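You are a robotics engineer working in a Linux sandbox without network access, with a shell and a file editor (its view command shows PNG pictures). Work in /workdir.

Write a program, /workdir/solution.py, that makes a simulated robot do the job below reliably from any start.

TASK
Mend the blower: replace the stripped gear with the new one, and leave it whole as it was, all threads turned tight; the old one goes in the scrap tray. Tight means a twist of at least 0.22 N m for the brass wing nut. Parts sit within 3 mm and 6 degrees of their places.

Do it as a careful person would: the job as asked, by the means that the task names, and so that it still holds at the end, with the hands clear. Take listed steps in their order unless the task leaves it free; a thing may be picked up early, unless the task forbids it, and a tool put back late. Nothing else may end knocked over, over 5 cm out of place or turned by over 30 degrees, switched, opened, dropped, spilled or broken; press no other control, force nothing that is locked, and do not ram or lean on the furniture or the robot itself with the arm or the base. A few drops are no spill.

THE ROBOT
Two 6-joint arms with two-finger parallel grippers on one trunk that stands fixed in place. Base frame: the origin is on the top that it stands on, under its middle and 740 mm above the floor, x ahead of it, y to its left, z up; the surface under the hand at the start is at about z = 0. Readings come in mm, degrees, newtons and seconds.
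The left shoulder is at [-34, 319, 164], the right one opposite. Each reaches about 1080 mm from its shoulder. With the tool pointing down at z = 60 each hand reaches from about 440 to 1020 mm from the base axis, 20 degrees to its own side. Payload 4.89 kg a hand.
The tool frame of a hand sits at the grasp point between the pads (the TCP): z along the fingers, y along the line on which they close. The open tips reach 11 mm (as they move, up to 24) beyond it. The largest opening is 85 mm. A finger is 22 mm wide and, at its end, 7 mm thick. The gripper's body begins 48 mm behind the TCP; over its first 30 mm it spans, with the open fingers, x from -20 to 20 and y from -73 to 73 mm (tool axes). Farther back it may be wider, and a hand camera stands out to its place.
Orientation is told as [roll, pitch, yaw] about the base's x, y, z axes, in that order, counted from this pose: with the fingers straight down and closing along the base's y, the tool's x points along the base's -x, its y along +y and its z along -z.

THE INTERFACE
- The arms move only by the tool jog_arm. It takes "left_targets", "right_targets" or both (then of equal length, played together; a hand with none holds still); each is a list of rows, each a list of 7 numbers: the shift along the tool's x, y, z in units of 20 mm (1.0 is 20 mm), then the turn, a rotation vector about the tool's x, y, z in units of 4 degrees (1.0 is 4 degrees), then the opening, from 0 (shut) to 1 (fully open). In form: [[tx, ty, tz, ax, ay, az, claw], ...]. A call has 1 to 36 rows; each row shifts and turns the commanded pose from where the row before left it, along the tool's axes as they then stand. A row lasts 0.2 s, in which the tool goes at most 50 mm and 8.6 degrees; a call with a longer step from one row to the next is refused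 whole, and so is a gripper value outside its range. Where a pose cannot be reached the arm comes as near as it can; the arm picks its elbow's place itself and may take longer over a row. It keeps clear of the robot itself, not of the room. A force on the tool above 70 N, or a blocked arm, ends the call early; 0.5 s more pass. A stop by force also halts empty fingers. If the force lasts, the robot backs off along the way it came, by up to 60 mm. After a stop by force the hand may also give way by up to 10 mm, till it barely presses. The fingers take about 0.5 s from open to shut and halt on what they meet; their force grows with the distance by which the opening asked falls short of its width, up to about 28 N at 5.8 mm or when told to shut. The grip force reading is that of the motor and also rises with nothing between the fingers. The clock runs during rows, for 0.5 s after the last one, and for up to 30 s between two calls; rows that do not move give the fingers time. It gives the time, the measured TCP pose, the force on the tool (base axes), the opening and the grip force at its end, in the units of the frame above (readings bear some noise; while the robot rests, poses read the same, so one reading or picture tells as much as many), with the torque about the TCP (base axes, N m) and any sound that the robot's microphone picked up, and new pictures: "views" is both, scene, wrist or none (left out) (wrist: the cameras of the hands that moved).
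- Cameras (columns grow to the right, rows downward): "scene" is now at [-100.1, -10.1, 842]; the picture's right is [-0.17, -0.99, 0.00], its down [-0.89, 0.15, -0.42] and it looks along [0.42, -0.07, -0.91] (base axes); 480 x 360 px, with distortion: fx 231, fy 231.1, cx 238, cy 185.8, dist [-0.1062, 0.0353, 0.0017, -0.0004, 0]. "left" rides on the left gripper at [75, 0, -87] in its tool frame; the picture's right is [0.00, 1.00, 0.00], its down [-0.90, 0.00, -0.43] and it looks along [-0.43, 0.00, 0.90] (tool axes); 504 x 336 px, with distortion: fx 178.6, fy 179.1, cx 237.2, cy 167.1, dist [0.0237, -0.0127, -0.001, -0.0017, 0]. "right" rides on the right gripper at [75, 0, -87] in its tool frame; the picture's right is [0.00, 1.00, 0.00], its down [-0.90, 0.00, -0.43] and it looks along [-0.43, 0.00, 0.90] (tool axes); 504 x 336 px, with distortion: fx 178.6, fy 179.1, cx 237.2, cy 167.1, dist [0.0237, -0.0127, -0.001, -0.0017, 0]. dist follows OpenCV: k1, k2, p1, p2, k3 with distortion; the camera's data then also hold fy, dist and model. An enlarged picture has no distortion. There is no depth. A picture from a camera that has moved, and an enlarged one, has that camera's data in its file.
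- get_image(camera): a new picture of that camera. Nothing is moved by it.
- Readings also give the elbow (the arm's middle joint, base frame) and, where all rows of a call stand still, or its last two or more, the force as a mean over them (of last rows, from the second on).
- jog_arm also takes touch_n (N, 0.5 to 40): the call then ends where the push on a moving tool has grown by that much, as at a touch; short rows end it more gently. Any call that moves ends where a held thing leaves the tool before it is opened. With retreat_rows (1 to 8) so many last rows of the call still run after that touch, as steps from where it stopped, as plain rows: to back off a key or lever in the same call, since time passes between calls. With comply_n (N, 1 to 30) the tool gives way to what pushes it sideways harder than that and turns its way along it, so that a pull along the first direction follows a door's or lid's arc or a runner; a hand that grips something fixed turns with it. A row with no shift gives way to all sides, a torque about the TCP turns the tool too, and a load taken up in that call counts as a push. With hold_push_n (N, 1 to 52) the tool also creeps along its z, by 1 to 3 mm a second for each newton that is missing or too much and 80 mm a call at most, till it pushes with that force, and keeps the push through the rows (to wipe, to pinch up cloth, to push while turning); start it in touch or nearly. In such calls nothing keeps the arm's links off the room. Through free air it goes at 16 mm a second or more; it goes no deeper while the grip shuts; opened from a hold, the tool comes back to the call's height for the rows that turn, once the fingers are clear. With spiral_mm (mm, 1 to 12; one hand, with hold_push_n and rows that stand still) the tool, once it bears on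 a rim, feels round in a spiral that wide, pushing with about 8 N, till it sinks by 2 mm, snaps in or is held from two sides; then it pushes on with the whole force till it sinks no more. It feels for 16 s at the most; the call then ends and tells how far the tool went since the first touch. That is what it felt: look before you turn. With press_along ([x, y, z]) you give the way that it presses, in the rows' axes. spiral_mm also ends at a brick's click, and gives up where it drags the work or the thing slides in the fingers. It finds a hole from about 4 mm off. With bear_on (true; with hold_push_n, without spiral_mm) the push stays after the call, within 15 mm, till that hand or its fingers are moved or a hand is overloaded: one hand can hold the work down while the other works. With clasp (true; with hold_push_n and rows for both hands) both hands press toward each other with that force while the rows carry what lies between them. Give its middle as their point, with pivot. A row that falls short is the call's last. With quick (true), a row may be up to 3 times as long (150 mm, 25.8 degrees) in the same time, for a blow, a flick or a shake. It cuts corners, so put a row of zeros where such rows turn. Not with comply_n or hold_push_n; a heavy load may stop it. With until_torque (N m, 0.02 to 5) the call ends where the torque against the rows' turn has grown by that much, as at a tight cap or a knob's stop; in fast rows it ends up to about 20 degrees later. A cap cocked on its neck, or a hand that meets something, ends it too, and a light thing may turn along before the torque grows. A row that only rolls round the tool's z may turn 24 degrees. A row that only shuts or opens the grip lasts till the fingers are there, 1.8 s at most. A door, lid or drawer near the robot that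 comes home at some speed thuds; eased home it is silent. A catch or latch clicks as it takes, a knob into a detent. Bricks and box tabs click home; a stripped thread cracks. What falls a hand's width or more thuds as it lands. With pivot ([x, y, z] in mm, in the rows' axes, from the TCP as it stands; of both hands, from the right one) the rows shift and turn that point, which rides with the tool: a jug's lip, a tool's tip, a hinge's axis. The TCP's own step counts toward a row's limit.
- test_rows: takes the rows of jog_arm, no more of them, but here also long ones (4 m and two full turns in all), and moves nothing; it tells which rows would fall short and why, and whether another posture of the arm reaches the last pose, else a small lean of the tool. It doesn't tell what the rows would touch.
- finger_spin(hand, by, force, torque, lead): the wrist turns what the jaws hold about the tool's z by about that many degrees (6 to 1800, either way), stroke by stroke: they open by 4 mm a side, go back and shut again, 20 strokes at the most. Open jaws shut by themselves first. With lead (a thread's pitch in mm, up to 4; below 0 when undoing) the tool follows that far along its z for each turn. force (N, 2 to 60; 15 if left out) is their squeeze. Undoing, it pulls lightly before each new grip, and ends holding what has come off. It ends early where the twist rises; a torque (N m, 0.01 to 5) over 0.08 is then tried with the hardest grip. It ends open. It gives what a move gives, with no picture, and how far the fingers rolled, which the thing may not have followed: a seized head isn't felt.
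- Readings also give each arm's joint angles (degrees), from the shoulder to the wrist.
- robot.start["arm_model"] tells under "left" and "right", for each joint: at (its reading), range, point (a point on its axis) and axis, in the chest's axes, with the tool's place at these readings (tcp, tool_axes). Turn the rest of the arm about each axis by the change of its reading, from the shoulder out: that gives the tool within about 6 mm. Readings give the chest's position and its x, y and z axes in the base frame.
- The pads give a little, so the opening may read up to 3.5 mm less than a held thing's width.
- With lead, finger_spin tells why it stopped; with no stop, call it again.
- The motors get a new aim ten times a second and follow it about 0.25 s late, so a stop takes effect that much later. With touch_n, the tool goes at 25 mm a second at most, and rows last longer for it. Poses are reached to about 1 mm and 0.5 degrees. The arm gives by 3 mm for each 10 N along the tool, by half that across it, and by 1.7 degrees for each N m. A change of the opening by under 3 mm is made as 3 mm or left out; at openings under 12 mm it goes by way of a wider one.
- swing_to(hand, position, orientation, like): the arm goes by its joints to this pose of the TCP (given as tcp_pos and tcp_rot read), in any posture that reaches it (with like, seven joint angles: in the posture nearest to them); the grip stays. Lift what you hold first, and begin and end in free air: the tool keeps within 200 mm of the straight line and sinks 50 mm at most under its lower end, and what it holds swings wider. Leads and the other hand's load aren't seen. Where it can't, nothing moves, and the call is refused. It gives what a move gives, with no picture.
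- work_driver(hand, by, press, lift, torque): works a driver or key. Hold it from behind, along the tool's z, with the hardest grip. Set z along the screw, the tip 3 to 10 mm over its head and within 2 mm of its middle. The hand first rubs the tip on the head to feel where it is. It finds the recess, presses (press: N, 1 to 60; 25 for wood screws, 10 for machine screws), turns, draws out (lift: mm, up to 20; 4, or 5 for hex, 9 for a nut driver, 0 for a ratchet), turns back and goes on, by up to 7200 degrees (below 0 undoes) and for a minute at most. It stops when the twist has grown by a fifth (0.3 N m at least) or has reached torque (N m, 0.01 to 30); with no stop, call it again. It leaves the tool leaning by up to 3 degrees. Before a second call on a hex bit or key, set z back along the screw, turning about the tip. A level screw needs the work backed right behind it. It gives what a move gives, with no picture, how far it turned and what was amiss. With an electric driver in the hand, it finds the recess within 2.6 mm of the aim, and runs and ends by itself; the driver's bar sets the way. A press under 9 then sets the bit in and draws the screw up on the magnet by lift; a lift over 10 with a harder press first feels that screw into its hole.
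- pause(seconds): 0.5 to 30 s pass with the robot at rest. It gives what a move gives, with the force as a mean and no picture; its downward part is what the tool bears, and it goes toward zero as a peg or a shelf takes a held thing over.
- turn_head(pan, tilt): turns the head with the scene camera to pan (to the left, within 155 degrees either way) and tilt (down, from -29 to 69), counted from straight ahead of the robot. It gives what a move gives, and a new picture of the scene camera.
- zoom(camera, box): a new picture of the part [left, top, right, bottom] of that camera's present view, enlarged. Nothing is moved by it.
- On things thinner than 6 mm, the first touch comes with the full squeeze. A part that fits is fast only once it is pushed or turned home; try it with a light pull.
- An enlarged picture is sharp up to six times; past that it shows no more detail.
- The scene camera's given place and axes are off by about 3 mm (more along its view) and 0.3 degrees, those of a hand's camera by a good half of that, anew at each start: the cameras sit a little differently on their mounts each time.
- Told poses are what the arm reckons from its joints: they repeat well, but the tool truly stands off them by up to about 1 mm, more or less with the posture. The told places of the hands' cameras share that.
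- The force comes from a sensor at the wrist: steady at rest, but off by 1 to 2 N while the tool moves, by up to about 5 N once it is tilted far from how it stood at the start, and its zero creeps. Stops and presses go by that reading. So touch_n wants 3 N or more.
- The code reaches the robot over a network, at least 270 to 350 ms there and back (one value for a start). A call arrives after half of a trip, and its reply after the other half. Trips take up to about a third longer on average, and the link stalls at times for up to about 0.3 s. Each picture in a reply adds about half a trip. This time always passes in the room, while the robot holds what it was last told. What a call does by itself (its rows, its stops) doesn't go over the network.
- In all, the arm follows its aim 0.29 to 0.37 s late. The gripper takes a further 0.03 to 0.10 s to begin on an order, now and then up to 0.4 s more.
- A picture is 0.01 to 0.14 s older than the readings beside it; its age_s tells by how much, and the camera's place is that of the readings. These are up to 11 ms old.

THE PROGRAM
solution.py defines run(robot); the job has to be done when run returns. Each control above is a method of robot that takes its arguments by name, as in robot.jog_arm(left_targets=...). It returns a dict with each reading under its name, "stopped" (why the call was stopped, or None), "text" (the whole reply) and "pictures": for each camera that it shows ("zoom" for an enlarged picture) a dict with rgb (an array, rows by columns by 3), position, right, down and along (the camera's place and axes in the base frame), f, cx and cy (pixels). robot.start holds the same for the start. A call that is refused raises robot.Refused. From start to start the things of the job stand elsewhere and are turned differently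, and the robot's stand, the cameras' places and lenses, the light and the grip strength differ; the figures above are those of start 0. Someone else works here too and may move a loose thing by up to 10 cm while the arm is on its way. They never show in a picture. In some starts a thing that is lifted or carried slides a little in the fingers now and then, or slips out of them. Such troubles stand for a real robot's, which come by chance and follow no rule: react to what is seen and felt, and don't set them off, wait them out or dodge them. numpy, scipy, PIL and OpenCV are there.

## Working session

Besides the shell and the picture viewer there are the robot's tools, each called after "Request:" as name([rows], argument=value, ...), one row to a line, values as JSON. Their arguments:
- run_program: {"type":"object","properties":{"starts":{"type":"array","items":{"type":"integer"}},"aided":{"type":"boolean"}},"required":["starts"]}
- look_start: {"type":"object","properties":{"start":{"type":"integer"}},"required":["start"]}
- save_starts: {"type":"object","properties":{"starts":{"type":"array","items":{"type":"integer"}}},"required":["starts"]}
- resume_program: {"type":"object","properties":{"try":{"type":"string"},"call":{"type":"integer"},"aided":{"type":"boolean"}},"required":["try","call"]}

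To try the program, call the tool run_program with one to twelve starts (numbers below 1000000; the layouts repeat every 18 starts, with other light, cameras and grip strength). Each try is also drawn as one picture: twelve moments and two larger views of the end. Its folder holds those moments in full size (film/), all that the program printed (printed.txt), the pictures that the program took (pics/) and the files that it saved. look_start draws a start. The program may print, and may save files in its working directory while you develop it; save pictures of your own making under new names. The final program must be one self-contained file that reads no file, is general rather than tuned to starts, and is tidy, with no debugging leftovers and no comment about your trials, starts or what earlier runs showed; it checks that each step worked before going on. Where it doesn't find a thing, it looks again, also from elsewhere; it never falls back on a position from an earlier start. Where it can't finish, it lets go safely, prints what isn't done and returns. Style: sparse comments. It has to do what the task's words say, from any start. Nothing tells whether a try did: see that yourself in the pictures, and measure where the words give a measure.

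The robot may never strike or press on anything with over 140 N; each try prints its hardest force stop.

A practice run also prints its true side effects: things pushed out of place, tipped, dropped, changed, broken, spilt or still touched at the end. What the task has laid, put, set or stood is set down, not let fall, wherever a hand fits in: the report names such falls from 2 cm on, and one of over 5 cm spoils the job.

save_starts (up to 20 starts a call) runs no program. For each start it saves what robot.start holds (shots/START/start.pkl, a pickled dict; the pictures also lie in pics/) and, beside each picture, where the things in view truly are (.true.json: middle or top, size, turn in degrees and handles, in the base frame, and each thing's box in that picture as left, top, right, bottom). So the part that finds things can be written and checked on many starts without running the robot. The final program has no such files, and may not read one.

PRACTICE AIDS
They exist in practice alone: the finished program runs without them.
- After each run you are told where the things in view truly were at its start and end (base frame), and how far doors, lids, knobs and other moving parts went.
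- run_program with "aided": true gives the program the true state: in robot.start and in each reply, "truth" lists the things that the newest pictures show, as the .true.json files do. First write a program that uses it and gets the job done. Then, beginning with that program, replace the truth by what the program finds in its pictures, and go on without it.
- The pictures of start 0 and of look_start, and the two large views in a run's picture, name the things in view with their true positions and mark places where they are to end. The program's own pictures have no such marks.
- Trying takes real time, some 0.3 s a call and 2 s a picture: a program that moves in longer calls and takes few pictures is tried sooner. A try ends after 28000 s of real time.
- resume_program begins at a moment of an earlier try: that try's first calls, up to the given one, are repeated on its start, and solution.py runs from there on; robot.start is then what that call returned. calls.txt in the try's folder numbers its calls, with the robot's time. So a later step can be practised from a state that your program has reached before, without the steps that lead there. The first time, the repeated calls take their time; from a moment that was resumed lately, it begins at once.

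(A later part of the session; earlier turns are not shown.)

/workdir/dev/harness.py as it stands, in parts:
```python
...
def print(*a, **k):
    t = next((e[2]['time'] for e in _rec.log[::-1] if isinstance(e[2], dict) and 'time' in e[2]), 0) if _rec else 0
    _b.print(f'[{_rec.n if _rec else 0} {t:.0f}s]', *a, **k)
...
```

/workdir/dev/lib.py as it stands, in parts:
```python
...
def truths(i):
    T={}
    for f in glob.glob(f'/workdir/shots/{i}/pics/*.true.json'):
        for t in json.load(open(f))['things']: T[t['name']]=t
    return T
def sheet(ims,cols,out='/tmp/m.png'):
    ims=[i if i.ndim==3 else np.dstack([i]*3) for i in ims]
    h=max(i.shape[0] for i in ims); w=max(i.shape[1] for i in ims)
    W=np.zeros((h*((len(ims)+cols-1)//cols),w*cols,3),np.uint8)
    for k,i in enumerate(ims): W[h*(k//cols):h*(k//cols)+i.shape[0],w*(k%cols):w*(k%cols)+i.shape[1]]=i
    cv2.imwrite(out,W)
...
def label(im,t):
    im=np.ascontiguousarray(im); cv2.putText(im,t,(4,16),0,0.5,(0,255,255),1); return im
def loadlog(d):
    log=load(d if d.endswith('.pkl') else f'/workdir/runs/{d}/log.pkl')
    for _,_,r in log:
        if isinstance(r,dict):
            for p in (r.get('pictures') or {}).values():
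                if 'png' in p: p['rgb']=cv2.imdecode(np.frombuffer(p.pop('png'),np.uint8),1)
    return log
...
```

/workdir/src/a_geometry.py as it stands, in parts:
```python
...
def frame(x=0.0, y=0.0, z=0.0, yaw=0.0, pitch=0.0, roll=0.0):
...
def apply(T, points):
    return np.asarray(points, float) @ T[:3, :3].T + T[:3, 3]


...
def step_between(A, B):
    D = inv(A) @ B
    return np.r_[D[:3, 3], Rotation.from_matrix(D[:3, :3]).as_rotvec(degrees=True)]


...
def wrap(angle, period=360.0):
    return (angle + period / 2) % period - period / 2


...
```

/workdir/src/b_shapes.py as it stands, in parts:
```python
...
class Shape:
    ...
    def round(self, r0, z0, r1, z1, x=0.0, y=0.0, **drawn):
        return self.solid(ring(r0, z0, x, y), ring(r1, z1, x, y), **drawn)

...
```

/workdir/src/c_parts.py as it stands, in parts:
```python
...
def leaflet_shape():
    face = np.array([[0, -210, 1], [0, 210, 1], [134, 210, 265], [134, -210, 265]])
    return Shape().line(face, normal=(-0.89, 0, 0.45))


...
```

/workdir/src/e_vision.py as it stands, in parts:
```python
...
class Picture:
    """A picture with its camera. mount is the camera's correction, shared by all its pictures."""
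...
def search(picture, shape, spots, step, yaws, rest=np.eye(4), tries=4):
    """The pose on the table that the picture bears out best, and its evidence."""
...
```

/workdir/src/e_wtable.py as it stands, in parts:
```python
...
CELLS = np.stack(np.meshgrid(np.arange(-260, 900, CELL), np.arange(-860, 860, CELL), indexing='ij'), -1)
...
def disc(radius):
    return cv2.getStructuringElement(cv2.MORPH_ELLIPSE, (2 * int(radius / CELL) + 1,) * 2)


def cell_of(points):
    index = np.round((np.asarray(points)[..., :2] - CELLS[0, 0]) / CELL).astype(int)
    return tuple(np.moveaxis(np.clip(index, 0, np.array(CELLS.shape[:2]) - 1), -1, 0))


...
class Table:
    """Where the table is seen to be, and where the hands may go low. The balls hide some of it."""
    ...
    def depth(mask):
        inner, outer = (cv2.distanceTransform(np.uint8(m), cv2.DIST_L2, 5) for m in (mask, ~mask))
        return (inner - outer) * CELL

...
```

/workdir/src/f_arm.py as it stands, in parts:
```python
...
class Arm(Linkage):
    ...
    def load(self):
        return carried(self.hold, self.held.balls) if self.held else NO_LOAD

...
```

Request:
run_program(starts=[65,106,1,3,7,10,11,14,17,27,34,33])

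```text
start 65: the program ran to its end; ended at 27 s after 14 calls; force stops 0; side effects: none; picture: runs/014_start65/film.png
truly, at the start (base frame, mm): blower housing middle [262.0, -263.0, 58.0], turned -107.0 degrees; new gear middle [304.0, -390.0, 13.0], turned -70.0 degrees; crank wheel middle [233.0, -334.0, 97.0], turned -107.0 degrees; gear cover middle [244.0, -298.0, 92.0], turned -107.0 degrees; hand crank middle [221.0, -375.0, 153.0], turned -107.0 degrees; brass wing nut middle [250.0, -279.0, 113.0], turned -107.0 degrees; scrap tray top [204.0, 21.0, 4.0], turned -106.0 degrees; leaflet middle [593.0, -47.0, 133.0], turned -34.0 degrees; scrap tray middle [204.0, 21.0, 12.0], turned -106.0 degrees
truly, at the end (base frame, mm): blower housing middle [262.0, -263.0, 58.0], turned -107.0 degrees; new gear middle [304.0, -390.0, 13.0], turned -70.0 degrees; crank wheel middle [233.0, -334.0, 97.0], turned -107.0 degrees; gear cover middle [244.0, -298.0, 92.0], turned -107.0 degrees; hand crank middle [221.0, -375.0, 153.0], turned -107.0 degrees; brass wing nut middle [250.0, -279.0, 113.0], turned -107.0 degrees; scrap tray top [204.0, 21.0, 4.0], turned -106.0 degrees; scrap tray middle [204.0, 21.0, 12.0], turned -106.0 degrees
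[4 7s] find blower scene [ 250. -252.] 104 -> [ 251. -275.] -107 0.47
[5 7s]   go right [  36. -255.  685.] [ 45. 100. 763.   0.   0.   0.] 2 685
[7 14s] leaflet [ 543. -116.] 57 0.37
[8 14s] find scrap tray scene [205.  25.] 64 -> [202.  23.] 74 0.44
[9 14s]   go left [ 251. -275.  290.] [ 64. 708. 368.  -0.   0.  -0.] 2 685
[12 24s] find new gear left [ 308. -386.] 35 -> [ 304. -390.] 10 0.59
[14 24s] real 34 cpu 6

start 106: the program ran to its end; ended at 20 s after 11 calls; force stops 0; side effects: none; picture: runs/014_start106/film.png
truly, at the start (base frame, mm): blower housing middle [191.0, -200.0, 58.0], turned -35.0 degrees; new gear middle [364.0, -338.0, 13.0], turned -76.0 degrees; crank wheel middle [250.0, -248.0, 97.0], turned -35.0 degrees; gear cover middle [219.0, -227.0, 92.0], turned -35.0 degrees; hand crank middle [285.0, -273.0, 153.0], turned -35.0 degrees; brass wing nut middle [203.0, -215.0, 113.0], turned -35.0 degrees; scrap tray top [272.0, 75.0, 4.0], turned -147.0 degrees; leaflet middle [591.0, -277.0, 133.0], turned -105.0 degrees
truly, at the end (base frame, mm): blower housing middle [191.0, -200.0, 58.0], turned -35.0 degrees; new gear middle [364.0, -338.0, 13.0], turned -76.0 degrees; crank wheel middle [250.0, -248.0, 97.0], turned -35.0 degrees; gear cover middle [219.0, -227.0, 92.0], turned -35.0 degrees; hand crank middle [285.0, -273.0, 153.0], turned -35.0 degrees; brass wing nut middle [203.0, -215.0, 113.0], turned -35.0 degrees; scrap tray top [272.0, 75.0, 4.0], turned -147.0 degrees
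[4 7s] find blower scene [ 190. -182.] 104 -> [ 202. -212.] -35 0.48
[5 7s]   go right [  36. -254.  685.] [ 45. 100. 763.   0.   0.   0.] 2 685
[7 14s] leaflet [ 508. -248.] -17 0.51
[8 14s] find scrap tray scene [274.  80.] 64 -> [273.  79.] 33 0.37
[9 14s] find new gear scene [ 356. -341.] 35 -> [ 363. -335.] 4 0.47
[11 14s] real 28 cpu 6

start 1: the program ran to its end; ended at 20 s after 13 calls; force stops 0; side effects: none; picture: runs/014_start1/film.png
truly, at the start (base frame, mm): blower housing middle [307.0, -86.0, 58.0], turned -46.0 degrees; new gear middle [419.0, -315.0, 13.0], turned -43.0 degrees; crank wheel middle [355.0, -145.0, 97.0], turned -46.0 degrees; gear cover middle [329.0, -118.0, 92.0], turned -46.0 degrees; hand crank middle [385.0, -176.0, 153.0], turned -46.0 degrees; brass wing nut middle [315.0, -103.0, 113.0], turned -46.0 degrees; scrap tray top [108.0, 77.0, 4.0], turned -48.0 degrees; leaflet middle [581.0, -25.0, 133.0], turned -41.0 degrees
truly, at the end (base frame, mm): blower housing middle [307.0, -86.0, 58.0], turned -46.0 degrees; new gear middle [419.0, -315.0, 13.0], turned -43.0 degrees; crank wheel middle [355.0, -145.0, 97.0], turned -46.0 degrees; gear cover middle [329.0, -118.0, 92.0], turned -46.0 degrees; hand crank middle [385.0, -176.0, 153.0], turned -46.0 degrees; brass wing nut middle [315.0, -103.0, 113.0], turned -46.0 degrees; scrap tray top [108.0, 77.0, 4.0], turned -48.0 degrees
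[4 6s] find blower scene [307. -80.] 104 -> [ 321. -100.] -46 0.44
[5 6s]   go left [ 36. 255. 685.] [ 45. 100. 763.   0.   0.   0.] 2 685
[7 10s]   go right [  36. -255.  685.] [ 45. 100. 763.   0.   0.   0.] 2 685
[9 14s] leaflet [528. -88.] 48 0.34
[10 14s] find scrap tray scene [114.  85.] 64 -> [91. 85.] 41 0.29
[11 14s] find new gear scene [ 422. -312.] 35 -> [ 423. -313.] 17 0.51
[13 14s] real 28 cpu 6

start 3: the program ran to its end; ended at 57 s after 41 calls; force stops 0; side effects: none; picture: runs/014_start3/film.png
truly, at the start (base frame, mm): blower housing middle [179.0, 20.0, 58.0], turned -87.0 degrees; new gear middle [226.0, -452.0, 13.0], turned -96.0 degrees; gear cover middle [175.0, -18.0, 92.0], turned -87.0 degrees; hand crank middle [179.0, -99.0, 153.0], turned -87.0 degrees; brass wing nut middle [174.0, 2.0, 113.0], turned -87.0 degrees; scrap tray top [227.0, 320.0, 4.0], turned -90.0 degrees; leaflet middle [437.0, -381.0, 133.0], turned -93.0 degrees
truly, at the end (base frame, mm): blower housing middle [179.0, 20.0, 58.0], turned -87.0 degrees; new gear middle [226.0, -452.0, 13.0], turned -96.0 degrees; gear cover middle [175.0, -18.0, 92.0], turned -87.0 degrees; hand crank middle [179.0, -99.0, 153.0], turned -87.0 degrees; brass wing nut middle [174.0, 2.0, 113.0], turned -87.0 degrees; scrap tray top [227.0, 320.0, 4.0], turned -90.0 degrees
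[4 6s] find blower scene [178.  25.] 104 -> [176.  -1.] -87 0.45
[5 6s]   go left [ 36. 254. 685.] [ 45. 100. 763.   0.   0.   0.] 2 685
[7 11s]   go right [  36. -255.  685.] [ 45. 100. 763.   0.   0.   0.] 2 685
[9 15s] leaflet [ 351. -377.] -4 0.39
[10 15s] find scrap tray scene [232. 320.] 64 -> [229. 318.] 90 0.61
[11 15s]   go left [176.  -1. 290.] [ 57. 416. 368.  -0.   0.  -0.] 2 685
[14 22s] find new gear left [ 228. -462.] 35 -> [ 228. -462.] 4 0.24
[15 22s]   go left [ 36. 254. 685.] [ 45. 100. 763.   0.   0.   0.] 2 685
[18 29s] find new gear scene [280.  40.] 128 -> [343. -35.] 4 0.06
[19 29s] find new gear scene [ 280. -140.] 128 -> [ 326. -232.] 12 0.05
[20 29s] find new gear scene [460.  40.] 128 -> [511. -77.] 5 0.04
[21 29s] find new gear scene [100.  40.] 128 -> [-18.  21.] 12 0.07
[22 29s] find new gear scene [ 460. -140.] 128 -> [ 578. -168.] 1 0.05
[23 29s] find new gear scene [280. 220.] 128 -> [204. 120.] 14 0.05
[24 29s] find new gear scene [ 100. -140.] 128 -> [ 36. -59.] 11 0.08
[25 29s] find new gear scene [460. 220.] 128 -> [558. 184.] 16 0.01
[26 29s] find new gear scene [100. 220.] 128 -> [163. 119.] -2 0.05
[27 29s] find new gear scene [ 280. -320.] 128 -> [ 330. -217.] 20 0.06
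[28 29s] find new gear scene [640.  40.] 128 -> [715. -10.] 9 0.08
[29 29s] find new gear scene [ 640. -140.] 128 -> [ 591. -206.] 0 0.06
[30 29s] find new gear scene [ 100. -320.] 128 -> [  63. -407.] 15 0.08
[31 29s] find new gear scene [-80.  40.] 128 -> [-20.  20.] 11 0.07
[32 29s] find new gear scene [280. 400.] 128 -> [203. 391.] -5 0.05
[33 29s] find new gear scene [ -80. -140.] 128 -> [ 17. -59.] 13 0.07
[34 29s] find new gear scene [640. 220.] 128 -> [726. 133.] 19 0.06
[35 29s] find new gear scene [460. 400.] 128 -> [465. 520.] 6 0.03
[36 29s] find new gear scene [-80. 220.] 128 -> [-154.  244.] 13 0.08
[37 29s] find new gear scene [100. 400.] 128 -> [ 60. 439.] 17 0.06
[38 29s] find new gear scene [ -80. -320.] 128 -> [-107. -402.] 12 0.09
[39 29s] find new gear scene [ 280. -500.] 128 -> [ 229. -456.] 4 0.35
[41 29s] real 81 cpu 19

start 7: the program ran to its end; ended at 18 s after 11 calls; force stops 0; side effects: none; picture: runs/014_start7/film.png
truly, at the start (base frame, mm): blower housing middle [197.0, -184.0, 58.0], turned -77.0 degrees; new gear middle [265.0, -528.0, 13.0], turned -92.0 degrees; gear cover middle [199.0, -222.0, 92.0], turned -77.0 degrees; hand crank middle [217.0, -301.0, 153.0], turned -77.0 degrees; brass wing nut middle [194.0, -203.0, 113.0], turned -77.0 degrees; scrap tray top [177.0, 270.0, 4.0], turned -90.0 degrees; leaflet middle [500.0, -444.0, 133.0], turned -98.0 degrees
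truly, at the end (base frame, mm): blower housing middle [197.0, -184.0, 58.0], turned -77.0 degrees; new gear middle [265.0, -528.0, 13.0], turned -92.0 degrees; gear cover middle [199.0, -222.0, 92.0], turned -77.0 degrees; hand crank middle [217.0, -301.0, 153.0], turned -77.0 degrees; brass wing nut middle [194.0, -203.0, 113.0], turned -77.0 degrees; scrap tray top [177.0, 270.0, 4.0], turned -90.0 degrees
[4 6s] find blower scene [ 191. -160.] 104 -> [ 197. -203.] -77 0.43
[5 6s]   go right [  36. -255.  685.] [ 45. 100. 763.   0.   0.   0.] 2 685
[7 12s] leaflet [ 414. -429.] -9 0.45
[8 12s] find scrap tray scene [180. 274.] 64 -> [180. 272.] 90 0.64
[9 12s] find new gear scene [ 270. -518.] 35 -> [ 267. -530.] 8 0.44
[11 12s] real 26 cpu 5

start 10: the program ran to its end; ended at 50 s after 32 calls; force stops 0; side effects: none; picture: runs/014_start10/film.png
truly, at the start (base frame, mm): blower housing middle [223.0, 28.0, 58.0], turned -87.0 degrees; gear cover middle [219.0, -11.0, 92.0], turned -87.0 degrees; hand crank middle [223.0, -91.0, 153.0], turned -87.0 degrees; brass wing nut middle [217.0, 9.0, 113.0], turned -87.0 degrees; scrap tray top [177.0, 270.0, 4.0], turned -90.0 degrees; leaflet middle [441.0, -450.0, 133.0], turned -92.0 degrees
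truly, at the end (base frame, mm): blower housing middle [223.0, 28.0, 58.0], turned -87.0 degrees; new gear middle [262.0, -504.0, 13.0], turned -90.0 degrees; gear cover middle [219.0, -11.0, 92.0], turned -87.0 degrees; hand crank middle [223.0, -91.0, 153.0], turned -87.0 degrees; brass wing nut middle [217.0, 9.0, 113.0], turned -87.0 degrees; scrap tray top [177.0, 270.0, 4.0], turned -90.0 degrees
[4 6s] find blower scene [221.  26.] 104 -> [218.   7.] -87 0.44
[5 6s]   go left [ 36. 255. 685.] [ 45. 100. 763.   0.   0.   0.] 2 685
[7 11s]   go right [  36. -254.  685.] [ 45. 100. 763.   0.   0.   0.] 2 685
[9 15s] leaflet [ 353. -447.] -3 0.41
[10 15s] find scrap tray scene [166. 257.] 64 -> [177. 217.] 96 0.05
[11 15s]   go left [218.   7. 290.] [ 51. 422. 368.  -0.   0.  -0.] 2 684
[14 23s]   go left [ 36. 255. 685.] [ 45. 100. 763.   0.   0.   0.] 2 685
[17 29s] find scrap tray scene [166. 258.] 64 -> [172. 217.] 90 0.12
[18 29s] find scrap tray scene [280.  40.] 128 -> [234. 139.] 88 0.06
[19 29s] find scrap tray scene [ 280. -140.] 128 -> [ 218. -168.] 87 0.03
[20 29s] find scrap tray scene [460.  40.] 128 -> [584.  34.] 90 0.21
[21 29s] find scrap tray scene [100.  40.] 128 -> [29. 17.] 0 0.23
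[22 29s] find scrap tray scene [ 460. -140.] 128 -> [ 584. -122.] 90 0.19
[23 29s] find scrap tray scene [280. 220.] 128 -> [202. 139.] 97 0.05
[24 29s] find scrap tray scene [ 100. -140.] 128 -> [ 34. -83.] 0 0.24
[25 29s] find scrap tray scene [460. 220.] 128 -> [584. 212.] 90 0.18
[26 29s] find scrap tray scene [100. 220.] 128 -> [201. 135.] 92 0.11
[27 29s] find scrap tray scene [ 280. -320.] 128 -> [ 357. -299.] 164 0.15
[28 29s] find scrap tray scene [640.  40.] 128 -> [684.  26.] 90 0.25
[29 29s] find scrap tray scene [ 640. -140.] 128 -> [ 684. -103.] 90 0.27
[30 29s] find new gear scene [ 260. -505.] 35 -> [ 263. -508.] -10 0.45
[32 29s] real 74 cpu 18

start 11: the program ran to its end; ended at 25 s after 14 calls; force stops 0; side effects: none; picture: runs/014_start11/film.png
truly, at the start (base frame, mm): blower housing middle [262.0, -263.0, 58.0], turned -107.0 degrees; new gear middle [304.0, -390.0, 13.0], turned -70.0 degrees; crank wheel middle [233.0, -334.0, 97.0], turned -107.0 degrees; gear cover middle [244.0, -298.0, 92.0], turned -107.0 degrees; hand crank middle [221.0, -375.0, 153.0], turned -107.0 degrees; brass wing nut middle [250.0, -279.0, 113.0], turned -107.0 degrees; scrap tray top [204.0, 21.0, 4.0], turned -106.0 degrees; leaflet middle [593.0, -47.0, 133.0], turned -34.0 degrees; scrap tray middle [204.0, 21.0, 12.0], turned -106.0 degrees
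truly, at the end (base frame, mm): blower housing middle [262.0, -263.0, 58.0], turned -107.0 degrees; new gear middle [304.0, -390.0, 13.0], turned -70.0 degrees; crank wheel middle [233.0, -334.0, 97.0], turned -107.0 degrees; gear cover middle [244.0, -298.0, 92.0], turned -107.0 degrees; hand crank middle [221.0, -375.0, 153.0], turned -107.0 degrees; brass wing nut middle [250.0, -279.0, 113.0], turned -107.0 degrees; scrap tray top [204.0, 21.0, 4.0], turned -106.0 degrees; scrap tray middle [204.0, 21.0, 12.0], turned -106.0 degrees
[4 6s] find blower scene [ 278. -230.] 104 -> [ 256. -278.] -107 0.35
[5 6s]   go right [  36. -254.  685.] [ 45. 100. 763.   0.   0.   0.] 2 685
[7 13s] leaflet [176. 149.] 45 0.33
[8 13s] find scrap tray scene [211.  24.] 64 -> [210.  22.] 73 0.43
[9 13s]   go left [ 256. -278.  290.] [ 64. 713. 368.  -0.   0.  -0.] 4 685
[12 23s] find new gear left [ 307. -389.] 35 -> [ 305. -390.] 10 0.54
[14 23s] real 31 cpu 6

start 14: the program ran to its end; ended at 91 s after 70 calls; force stops 0; side effects: none; picture: runs/014_start14/film.png
truly, at the start (base frame, mm): blower housing middle [182.0, -194.0, 58.0], turned -36.0 degrees; new gear middle [292.0, -302.0, 13.0], turned -85.0 degrees; crank wheel middle [239.0, -244.0, 97.0], turned -36.0 degrees; gear cover middle [209.0, -222.0, 92.0], turned -36.0 degrees; hand crank middle [274.0, -269.0, 153.0], turned -36.0 degrees; brass wing nut middle [193.0, -210.0, 113.0], turned -36.0 degrees; scrap tray top [277.0, 370.0, 4.0], turned -90.0 degrees; leaflet middle [556.0, -351.0, 133.0], turned -102.0 degrees
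truly, at the end (base frame, mm): blower housing middle [182.0, -194.0, 58.0], turned -36.0 degrees; new gear middle [292.0, -302.0, 13.0], turned -85.0 degrees; crank wheel middle [239.0, -244.0, 97.0], turned -36.0 degrees; gear cover middle [209.0, -222.0, 92.0], turned -36.0 degrees; hand crank middle [274.0, -269.0, 153.0], turned -36.0 degrees; brass wing nut middle [193.0, -210.0, 113.0], turned -36.0 degrees; scrap tray top [277.0, 370.0, 4.0], turned -90.0 degrees
> [760.  39.] 15 0.05
[26 29s] find new gear scene [ 460. -320.] 128 -> [ 490. -253.] -2 0.04
[27 29s] find new gear scene [ 640. -140.] 128 -> [ 760. -164.] 18 0.08
[28 29s] find new gear scene [ 100. -320.] 128 -> [ 108. -388.] 4 0.08
[29 29s] find new gear scene [-80.  40.] 128 -> [-18.  27.] -2 0.06
[30 29s] find new gear scene [280. 400.] 128 -> [344. 299.] 3 0.04
[31 29s] find new gear scene [ -80. -140.] 128 -> [-16. -27.] 3 0.09
[32 29s] find new gear scene [640. 220.] 128 -> [553. 257.] 14 0.06
[33 29s] find new gear scene [460. 400.] 128 -> [528. 424.] -4 0.04
[34 29s] find new gear scene [100. 400.] 128 -> [ 58. 490.] 1 0.06
[35 29s] find new gear scene [ -80. -320.] 128 -> [  30. -364.] 2 0.05
[36 29s] find new gear scene [ 280. -500.] 128 -> [ 191. -517.] 11 0.05
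[37 29s] find new gear scene [ 460. -500.] 128 -> [ 453. -565.] 7 0.07
[38 29s] find new gear scene [640. 400.] 128 -> [762. 367.] 11 0.06
[39 29s] find new gear scene [ 100. -500.] 128 -> [ 105. -426.] 12 0.06
[40 29s] find new gear scene [-80. 400.] 128 -> [-103.  397.] 8 0.07
[41 29s] find new gear scene [100. 580.] 128 -> [ 58. 489.] -2 0.06
[42 29s] find new gear scene [ -80. -500.] 128 -> [  25. -515.] -1 0.07
[43 29s] find new gear scene [640. 580.] 128 -> [762. 610.] 15 0.05
[44 29s] find new gear scene [-80. 580.] 128 -> [ 29. 570.] 6 0.06
[45 29s] find new gear scene [ 100. -680.] 128 -> [ 120. -640.] -2 0.08
[46 29s] find new gear scene [ -80. -680.] 128 -> [  23. -611.] 12 0.06
[47 29s] find new gear scene [100. 760.] 128 -> [  5. 702.] 0 0.07
[48 29s] find new gear scene [-80. 760.] 128 -> [-85. 739.] 7 0.07
[49 29s] find new gear scene [-260. -680.] 128 -> [-219. -681.] 5 0.03
[50 29s] find new gear scene [ -80. -860.] 128 -> [ -94. -747.] 16 0.03
[51 29s] find new gear scene [-260.  760.] 128 -> [-149.  716.] 17 0.02
[52 29s] find new gear scene [-260. -860.] 128 -> [-203. -749.] -1 0.05
[55 72s]   go left [280.  40. 290.] [ 42. 418. 368.  -0.   0.  -0.] 2 685
[58 77s] find new gear left [ 180. -315.] 35 -> [ 183. -334.] 6 0.0
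[59 77s] find new gear left [280.  40.] 128 -> [261. 158.] 6 0.07
[60 77s]   go left [ 280. -140.  290.] [ 56. 587. 368.  -0.   0.  -0.] 2 290
[63 83s] find new gear left [ 306. -304.] 35 -> [ 273. -306.] 1 0.0
[64 83s] find new gear left [ 280. -140.] 128 -> [ 267. -196.] 15 0.02
[65 83s]   go left [460.  40. 290.] [ 29. 535. 368.  -0.   0.  -0.] 2 290
[68 88s] find new gear left [ 300. -299.] 35 -> [ 294. -298.] -5 0.41
[70 88s] real 146 cpu 34

start 17: the program ran to its end; ended at 20 s after 13 calls; force stops 0; side effects: none; picture: runs/014_start17/film.png
truly, at the start (base frame, mm): blower housing middle [214.0, -70.0, 58.0], turned -38.0 degrees; new gear middle [394.0, -208.0, 13.0], turned -60.0 degrees; crank wheel middle [270.0, -122.0, 97.0], turned -38.0 degrees; gear cover middle [240.0, -99.0, 92.0], turned -38.0 degrees; hand crank middle [304.0, -148.0, 153.0], turned -38.0 degrees; brass wing nut middle [224.0, -87.0, 113.0], turned -38.0 degrees; scrap tray top [14.0, 173.0, 4.0], turned 28.0 degrees; leaflet middle [496.0, 47.0, 133.0], turned -41.0 degrees
truly, at the end (base frame, mm): blower housing middle [214.0, -70.0, 58.0], turned -38.0 degrees; new gear middle [394.0, -208.0, 13.0], turned -60.0 degrees; crank wheel middle [270.0, -122.0, 97.0], turned -38.0 degrees; gear cover middle [240.0, -99.0, 92.0], turned -38.0 degrees; hand crank middle [304.0, -148.0, 153.0], turned -38.0 degrees; brass wing nut middle [224.0, -87.0, 113.0], turned -38.0 degrees; scrap tray top [14.0, 173.0, 4.0], turned 28.0 degrees
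[4 6s] find blower scene [208. -68.] 104 -> [225. -83.] -37 0.44
[5 6s]   go left [ 36. 255. 685.] [ 45. 100. 763.   0.   0.   0.] 2 685
[7 11s]   go right [  36. -255.  685.] [ 45. 100. 763.   0.   0.   0.] 2 686
[9 15s] leaflet [438. -15.] 48 0.39
[10 15s] find scrap tray scene [ 14. 178.] 64 -> [ 15. 176.] 28 0.41
[11 15s] find new gear scene [ 392. -205.] 35 -> [ 395. -204.] 20 0.4
[13 15s] real 28 cpu 5

start 27: the program ran to its end; ended at 21 s after 13 calls; force stops 0; side effects: none; picture: runs/014_start27/film.png
truly, at the start (base frame, mm): blower housing middle [320.0, -241.0, 58.0], turned -135.0 degrees; new gear middle [202.0, -371.0, 13.0], turned -96.0 degrees; crank wheel middle [262.0, -290.0, 97.0], turned -135.0 degrees; gear cover middle [289.0, -263.0, 92.0], turned -135.0 degrees; hand crank middle [232.0, -321.0, 153.0], turned -135.0 degrees; brass wing nut middle [303.0, -249.0, 113.0], turned -135.0 degrees; scrap tray top [277.0, 270.0, 4.0], turned -90.0 degrees; leaflet middle [607.0, -373.0, 133.0], turned -83.0 degrees
truly, at the end (base frame, mm): blower housing middle [320.0, -241.0, 58.0], turned -135.0 degrees; new gear middle [202.0, -371.0, 13.0], turned -96.0 degrees; crank wheel middle [262.0, -290.0, 97.0], turned -135.0 degrees; gear cover middle [289.0, -263.0, 92.0], turned -135.0 degrees; hand crank middle [232.0, -321.0, 153.0], turned -135.0 degrees; brass wing nut middle [303.0, -249.0, 113.0], turned -135.0 degrees; scrap tray top [277.0, 270.0, 4.0], turned -90.0 degrees
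[4 7s] find blower scene [ 318. -232.] 104 -> [ 305. -255.] -134 0.48
[5 7s]   go left [ 36. 255. 685.] [ 45. 100. 763.   0.   0.   0.] 2 685
[7 11s]   go right [  36. -254.  685.] [ 45. 100. 763.   0.   0.   0.] 2 685
[9 15s] leaflet [ 525. -386.] 6 0.39
[10 15s] find scrap tray scene [277. 268.] 64 -> [275. 265.] 90 0.43
[11 15s] find new gear scene [ 204. -376.] 35 -> [ 205. -379.] 24 0.48
[13 15s] real 29 cpu 6

start 34: the program ran to its end; ended at 19 s after 11 calls; force stops 0; side effects: none; picture: runs/014_start34/film.png
truly, at the start (base frame, mm): blower housing middle [191.0, -200.0, 58.0], turned -35.0 degrees; new gear middle [364.0, -338.0, 13.0], turned -76.0 degrees; crank wheel middle [250.0, -248.0, 97.0], turned -35.0 degrees; gear cover middle [219.0, -227.0, 92.0], turned -35.0 degrees; hand crank middle [285.0, -273.0, 153.0], turned -35.0 degrees; scrap tray top [272.0, 75.0, 4.0], turned -147.0 degrees; leaflet middle [591.0, -277.0, 133.0], turned -105.0 degrees; scrap tray middle [272.0, 75.0, 12.0], turned -147.0 degrees
truly, at the end (base frame, mm): blower housing middle [191.0, -200.0, 58.0], turned -35.0 degrees; new gear middle [364.0, -338.0, 13.0], turned -76.0 degrees; crank wheel middle [250.0, -248.0, 97.0], turned -35.0 degrees; gear cover middle [219.0, -227.0, 92.0], turned -35.0 degrees; hand crank middle [285.0, -273.0, 153.0], turned -35.0 degrees; brass wing nut middle [203.0, -215.0, 113.0], turned -35.0 degrees; scrap tray top [272.0, 75.0, 4.0], turned -147.0 degrees
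[4 6s] find blower scene [ 183. -187.] 104 -> [ 198. -211.] -35 0.42
[5 6s]   go right [  36. -255.  685.] [ 45. 100. 763.   0.   0.   0.] 2 685
[7 13s] leaflet [ 502. -249.] -15 0.5
[8 13s] find scrap tray scene [271.  82.] 64 -> [268.  80.] 33 0.46
[9 13s] find new gear scene [ 354. -339.] 35 -> [ 358. -333.] 4 0.39
[11 13s] real 27 cpu 6

start 33: the program ran to its end; ended at 35 s after 21 calls; force stops 0; side effects: none; picture: runs/014_start33/film.png
truly, at the start (base frame, mm): blower housing middle [235.0, -116.0, 58.0], turned -49.0 degrees; new gear middle [285.0, -354.0, 13.0], turned -90.0 degrees; gear cover middle [255.0, -149.0, 92.0], turned -49.0 degrees; hand crank middle [310.0, -208.0, 153.0], turned -46.0 degrees; brass wing nut middle [242.0, -134.0, 113.0], turned -49.0 degrees; scrap tray top [296.0, 132.0, 4.0], turned 180.0 degrees; leaflet middle [622.0, -238.0, 133.0], turned -93.0 degrees
truly, at the end (base frame, mm): blower housing middle [235.0, -116.0, 58.0], turned -49.0 degrees; new gear middle [285.0, -354.0, 13.0], turned -90.0 degrees; crank wheel middle [280.0, -177.0, 97.0], turned -46.0 degrees; gear cover middle [255.0, -149.0, 92.0], turned -49.0 degrees; hand crank middle [310.0, -208.0, 153.0], turned -46.0 degrees; brass wing nut middle [242.0, -134.0, 113.0], turned -49.0 degrees; scrap tray top [296.0, 132.0, 4.0], turned 180.0 degrees
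[4 6s] find blower scene [ 222. -112.] 104 -> [ 240. -135.] -49 0.26
[5 6s] find blower scene [727. -98.] 104 -> [ 734. -208.] 172 0.16
[6 6s] find blower scene [ 509. -100.] 104 -> [572. -26.] 175 0.13
[8 14s] find blower scene [ 222. -112.] 104 -> [ 240. -135.] -49 0.26
[9 14s] find blower scene [729. -99.] 104 -> [ 682. -100.] -94 0.14
[10 14s] find blower scene [509. -97.] 104 -> [571. -26.] 175 0.14
[11 14s] find blower scene [ 100. -320.] 128 -> [  55. -441.] -88 0.09
[12 14s] find blower scene [ 100. -140.] 128 -> [ 240. -134.] -49 0.31
[13 14s]   go left [ 36. 255. 685.] [ 45. 100. 763.   0.   0.   0.] 2 685
[15 25s]   go right [  36. -255.  685.] [ 45. 100. 763.   0.   0.   0.] 2 685
[17 30s] leaflet [ 531. -235.] -3 0.56
[18 30s] find scrap tray scene [294. 131.] 64 -> [295. 129.] -1 0.47
[19 30s] find new gear scene [ 278. -346.] 35 -> [ 280. -352.] 10 0.4
[21 30s] real 51 cpu 14
```

```bash
cd /workdir/dev; python - <<'EOF'
from lib import *
for f in sorted(glob.glob('/workdir/shots/*/start.pkl'),key=lambda f:int(f.split('/')[-2])%18):
    i=int(f.split('/')[-2]); T=truths(i)
    y=T.get('blower housing',{}).get('yaw')
    if y is None: continue
    d={n:round(wrap(T[n]['yaw']-y)) for n in ('crank wheel','hand crank','brass wing nut','gear cover') if n in T}
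    if any(d.values()): print(i,i%18,d)
ims=[]
for s in (10,11,1,3,14,33):
    L=loadlog(f'014_start{s}')
    r=[r for n,k,r in L if n=='turn_head'][1 if s!=33 else -1]
    ims+=[label(r['pictures']['scene']['rgb'][...,::-1],str(s)),L[-2][2]['pictures']['left']['rgb'][...,::-1],L[-1][2]['pictures']['right']['rgb'][...,::-1]]
sheet(ims[:9],3); sheet(ims[9:],3,'/tmp/m2.png')
EOF
```

```text
87 15 {'crank wheel': 4, 'hand crank': 4, 'brass wing nut': 0, 'gear cover': 0}
33 15 {'hand crank': 3, 'brass wing nut': 0, 'gear cover': 0}
15 15 {'crank wheel': 2, 'hand crank': 2, 'brass wing nut': 0, 'gear cover': 0}
```

View /tmp/m.png

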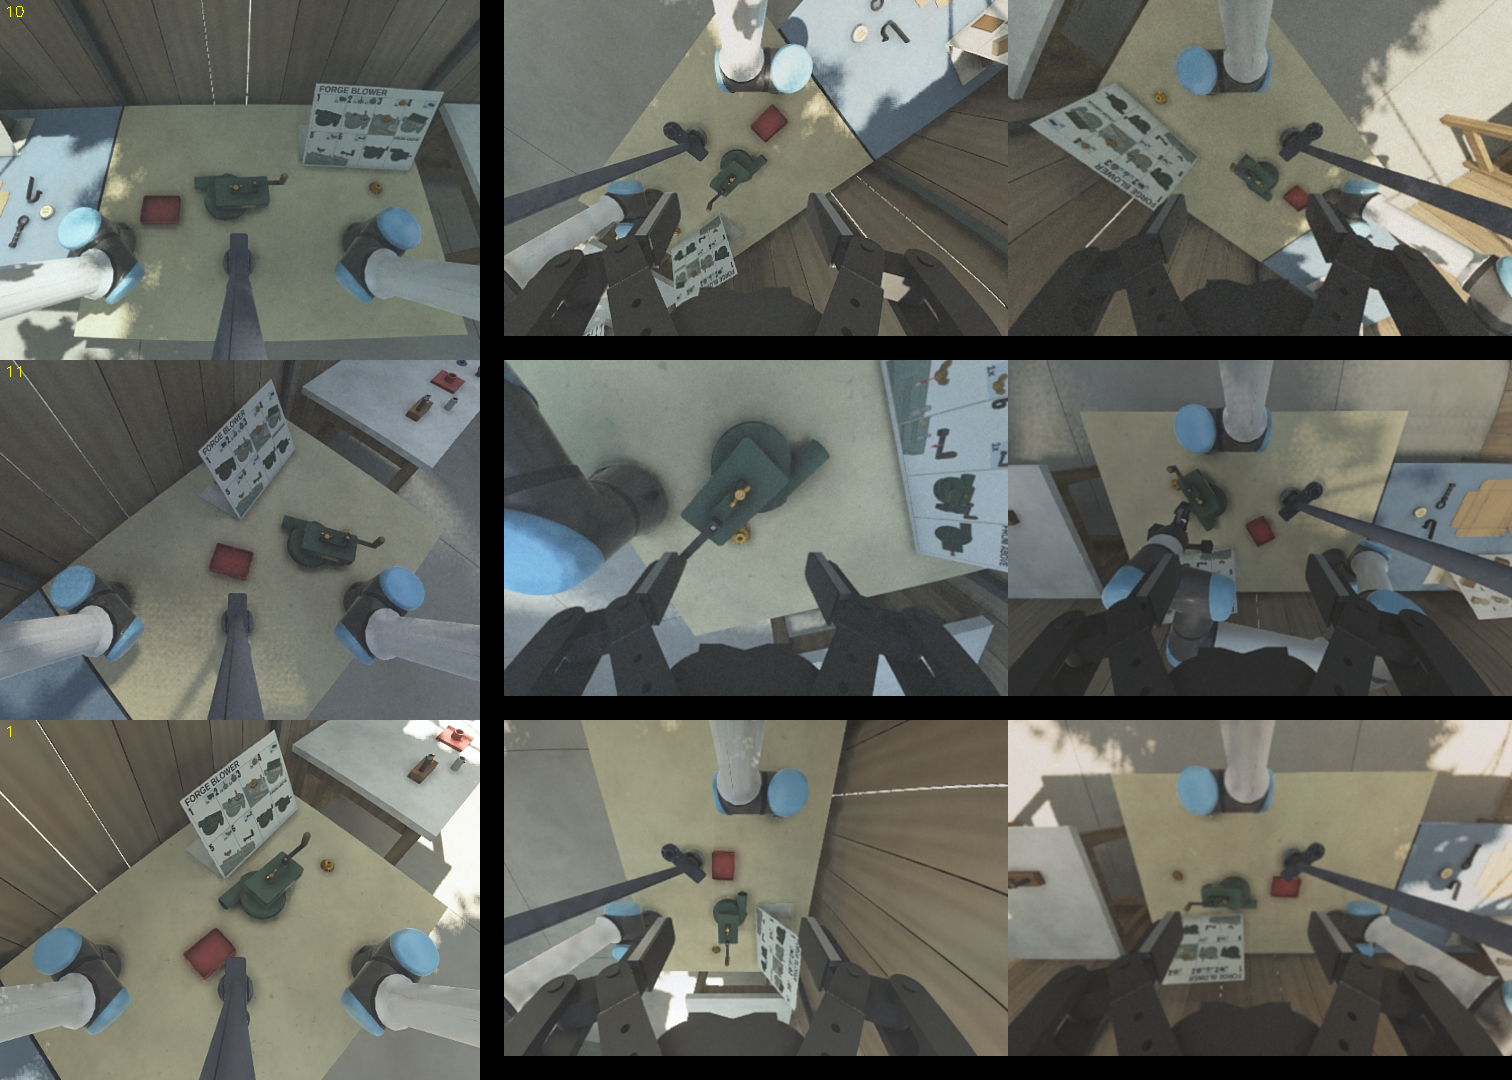

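View /tmp/m2.png

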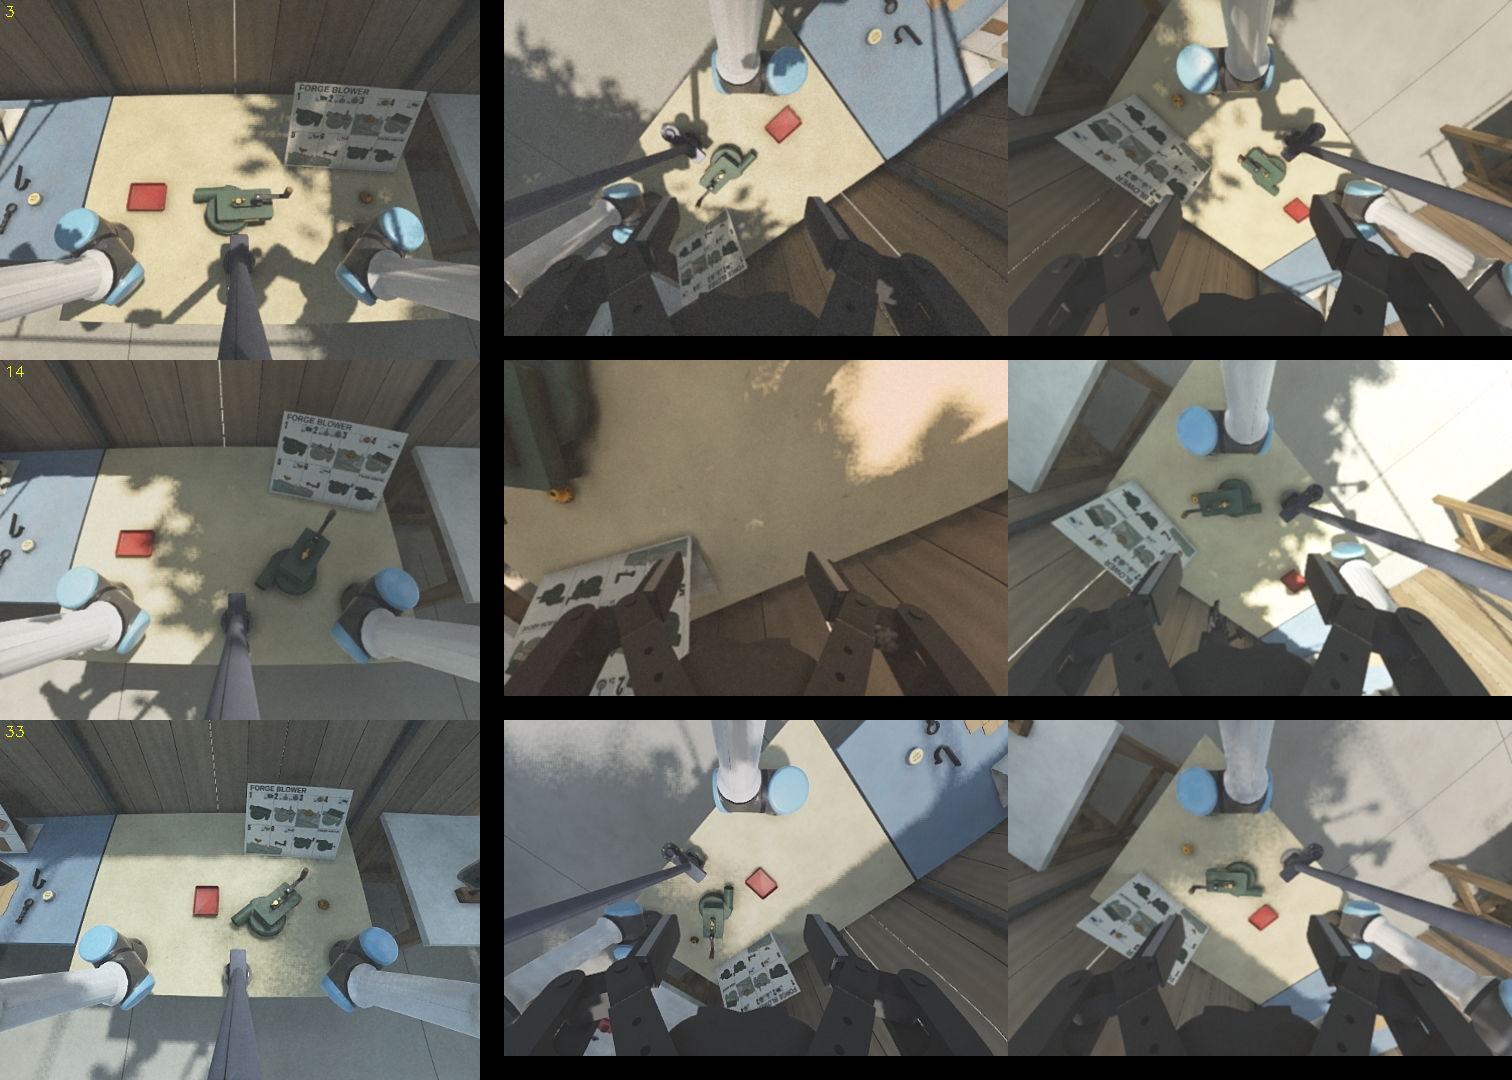

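```bash
cd /workdir/dev; cat > t_busy.py <<'EOF'
from lib import *
def overviews():
    for d in sorted(glob.glob('/workdir/runs/01[134]*')):
        L=loadlog(d+'/log.pkl'); s=int(d.split('start')[1])
        rs=[r for n,k,r in L if n=='turn_head']
        if not rs: continue
        r=rs[0] if '011_' in d else rs[-1] if s==33 else rs[1]
        yield s,L,r
def busy(p):
    g=p.layers[...,0]
    e=np.sqrt(np.maximum(cv2.cornerMinEigenVal(g,5,3),0))
    return e
if __name__=='__main__':
    ims=[]
    for s,L,r in overviews():
        p=Picture(r['pictures']['scene']); e=busy(p)
        m=cv2.blur(np.float32(e>0.018),(21,21))
        ims.append(label(cv2.resize(cv2.applyColorMap(np.uint8(m*255),cv2.COLORMAP_INFERNO),None,fx=.55,fy=.55),str(s)))
    sheet(ims,6)
EOF
python t_busy.py
```

```text
(no output)
```

View /tmp/m.png

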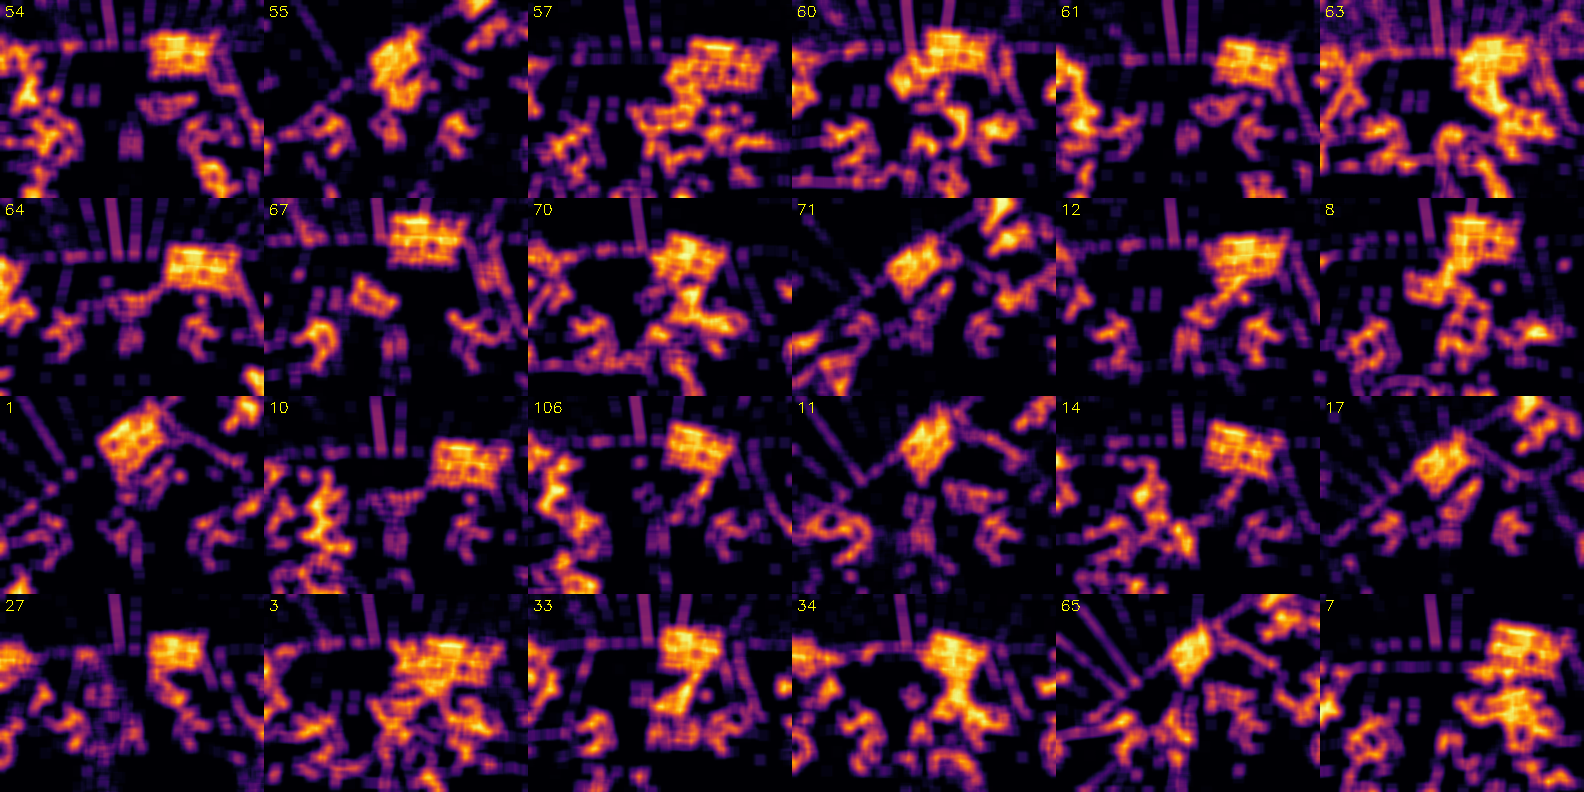

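```bash
cd /workdir/dev; cat > t_leaf2.py <<'EOF'
from t_busy import *
LAY=load('lay.pkl')
def find_leaflet(picture, within):
    busy = cv2.blur(np.float32(cv2.cornerMinEigenVal(picture.layers[..., 0], 5, 3) > 0.018 ** 2), (9, 9))
    face = np.array([[z / 2, y, z] for z in np.linspace(25, 240, 6) for y in np.linspace(-185, 185, 9)])
    spots = CELLS[::3, ::3][within[::3, ::3]]
    cover = np.zeros(len(spots))
    for yaw in range(-90, 91, 10):
        pixels = picture.pixels(apply(frame(yaw=yaw), face) + np.c_[spots, np.zeros(len(spots))][:, None])
        cover = np.maximum(cover, cv2.remap(busy, pixels.astype(np.float32), None, cv2.INTER_LINEAR).mean(1))
    keep=cover > 0.9 * cover.max()
    return search(picture, leaflet_shape(), spots[keep], 12, range(-90, 91, 5), tries=8), cover.max(), keep.sum(), np.ptp(spots[keep],axis=0)
for s,L,r in overviews():
    p=Picture(r['pictures']['scene']); t0=time.time()
    top=Table(p,np.zeros((0,4))).top
    core=cv2.morphologyEx(np.uint8(top),cv2.MORPH_OPEN,disc(70))
    rect=cv2.minAreaRect(cv2.findNonZero(core))
    within=Table.depth(cv2.fillConvexPoly(np.zeros(top.shape,np.uint8),np.int32(cv2.boxPoints(rect)),1)>0)
    (F,e),c,n,ptp=find_leaflet(p,within>60)
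    t=LAY[s%18]['leaflet']; Ft=frame(*t['centre'][:2],0,t['yaw']+90)@frame(-96.5)
    print(s,step_between(Ft,F)[[0,1,5]].round(),round(e,2),round(c,2),n,ptp,'rect',np.round(np.array(rect[1])*4),round(rect[2]),round(within[cell_of(Ft[:2,3])]),round(time.time()-t0,1))
EOF
python t_leaf2.py
```

```text
54 [ 6.  4. -0.] 0.44 0.78 253 [252. 312.] rect [ 892. 1200.] 90 276 1.2
55 [11. -2.  0.] 0.4 0.82 444 [372. 324.] rect [ 882. 1211.] 45 272 1.2
57 [ 6.  9. -0.] 0.4 0.68 244 [324. 408.] rect [ 888. 1194.] 89 264 1.0
60 [-6.  7. -0.] 0.52 0.82 401 [252. 312.] rect [1187.  871.] 0 256 1.1
61 [22. -1. -2.] 0.41 0.81 151 [204. 204.] rect [1204.  896.] 0 276 0.9
63 [12. -3. -0.] 0.39 0.97 197 [540. 228.] rect [1192.  896.] 0 256 0.9
64 [13.  4. -1.] 0.46 0.81 142 [204. 192.] rect [ 896. 1204.] 90 256 0.9
67 [13. -0. -0.] 0.56 0.73 206 [192. 228.] rect [1199.  890.] 1 240 0.9
70 [ 5.  6. -1.] 0.49 0.82 255 [264. 276.] rect [ 900. 1212.] 90 316 1.0
71 [12.  2. -1.] 0.37 0.79 205 [144. 300.] rect [ 884. 1216.] 90 196 0.9
12 [ 6. -2. -0.] 0.39 0.79 223 [264. 300.] rect [1028. 1232.] 90 308 1.0
8 [15.  3. -1.] 0.44 0.8 275 [264. 312.] rect [ 888. 1204.] 90 232 1.1
1 [14. -1. -1.] 0.34 0.77 163 [192. 264.] rect [ 888. 1131.] 45 269 0.9
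10 [148. -65.  62.] 0.21 0.78 20 [540. 960.] rect [ 888. 1204.] 90 260 0.8
106 [ 9.  8. -3.] 0.52 0.78 171 [288. 228.] rect [1206.  892.] 1 320 0.9
11 [11. -5. -0.] 0.28 0.79 262 [228. 288.] rect [ 888. 1219.] 45 278 1.0
14 [3. 4. 0.] 0.5 0.69 87 [144. 180.] rect [1226.  818.] 38 104 0.8
17 [11.  3. -1.] 0.39 0.79 233 [156. 288.] rect [ 888. 1192.] 90 200 1.0
27 [13. -2. -1.] 0.39 0.8 232 [228. 396.] rect [ 896. 1220.] 90 260 0.9
3 [11. -0. -1.] 0.39 0.77 220 [288. 204.] rect [892. 984.] 90 60 0.9
33 [ 6. -1. -1.] 0.56 0.88 96 [276.  84.] rect [ 924. 1208.] 90 316 0.8
34 [ 6.  6. -1.] 0.5 0.93 426 [552. 276.] rect [1315.  896.] 1 308 1.2
65 [11.  3.  1.] 0.37 0.87 248 [300. 300.] rect [ 882. 1041.] 45 266 0.9
7 [10.  3. -1.] 0.45 0.83 174 [444. 156.] rect [ 884. 1200.] 90 260 1.0
```

```bash
cd /workdir/dev; cat > t_tab.py <<'EOF'
from t_busy import *
ims=[]
for s,L,r in overviews():
    p=Picture(r['pictures']['scene'])
    t=Table(p,np.zeros((0,4)))
    im=np.ascontiguousarray(p.rgb[...,::-1])
    for c in cv2.findContours(np.uint8(t.top),cv2.RETR_LIST,cv2.CHAIN_APPROX_NONE)[0]:
        P=CELLS[c[:,0,1],c[:,0,0]]; uv=p.pixels(np.c_[P,np.zeros(len(P))])
        cv2.polylines(im,[np.int32(uv)],True,(255,0,255),2)
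    ims.append(label(cv2.resize(im[40:340],None,fx=.66,fy=.66,interpolation=cv2.INTER_AREA),str(s)))
sheet(ims,5)
EOF
python t_tab.py
```

```text
(no output)
```

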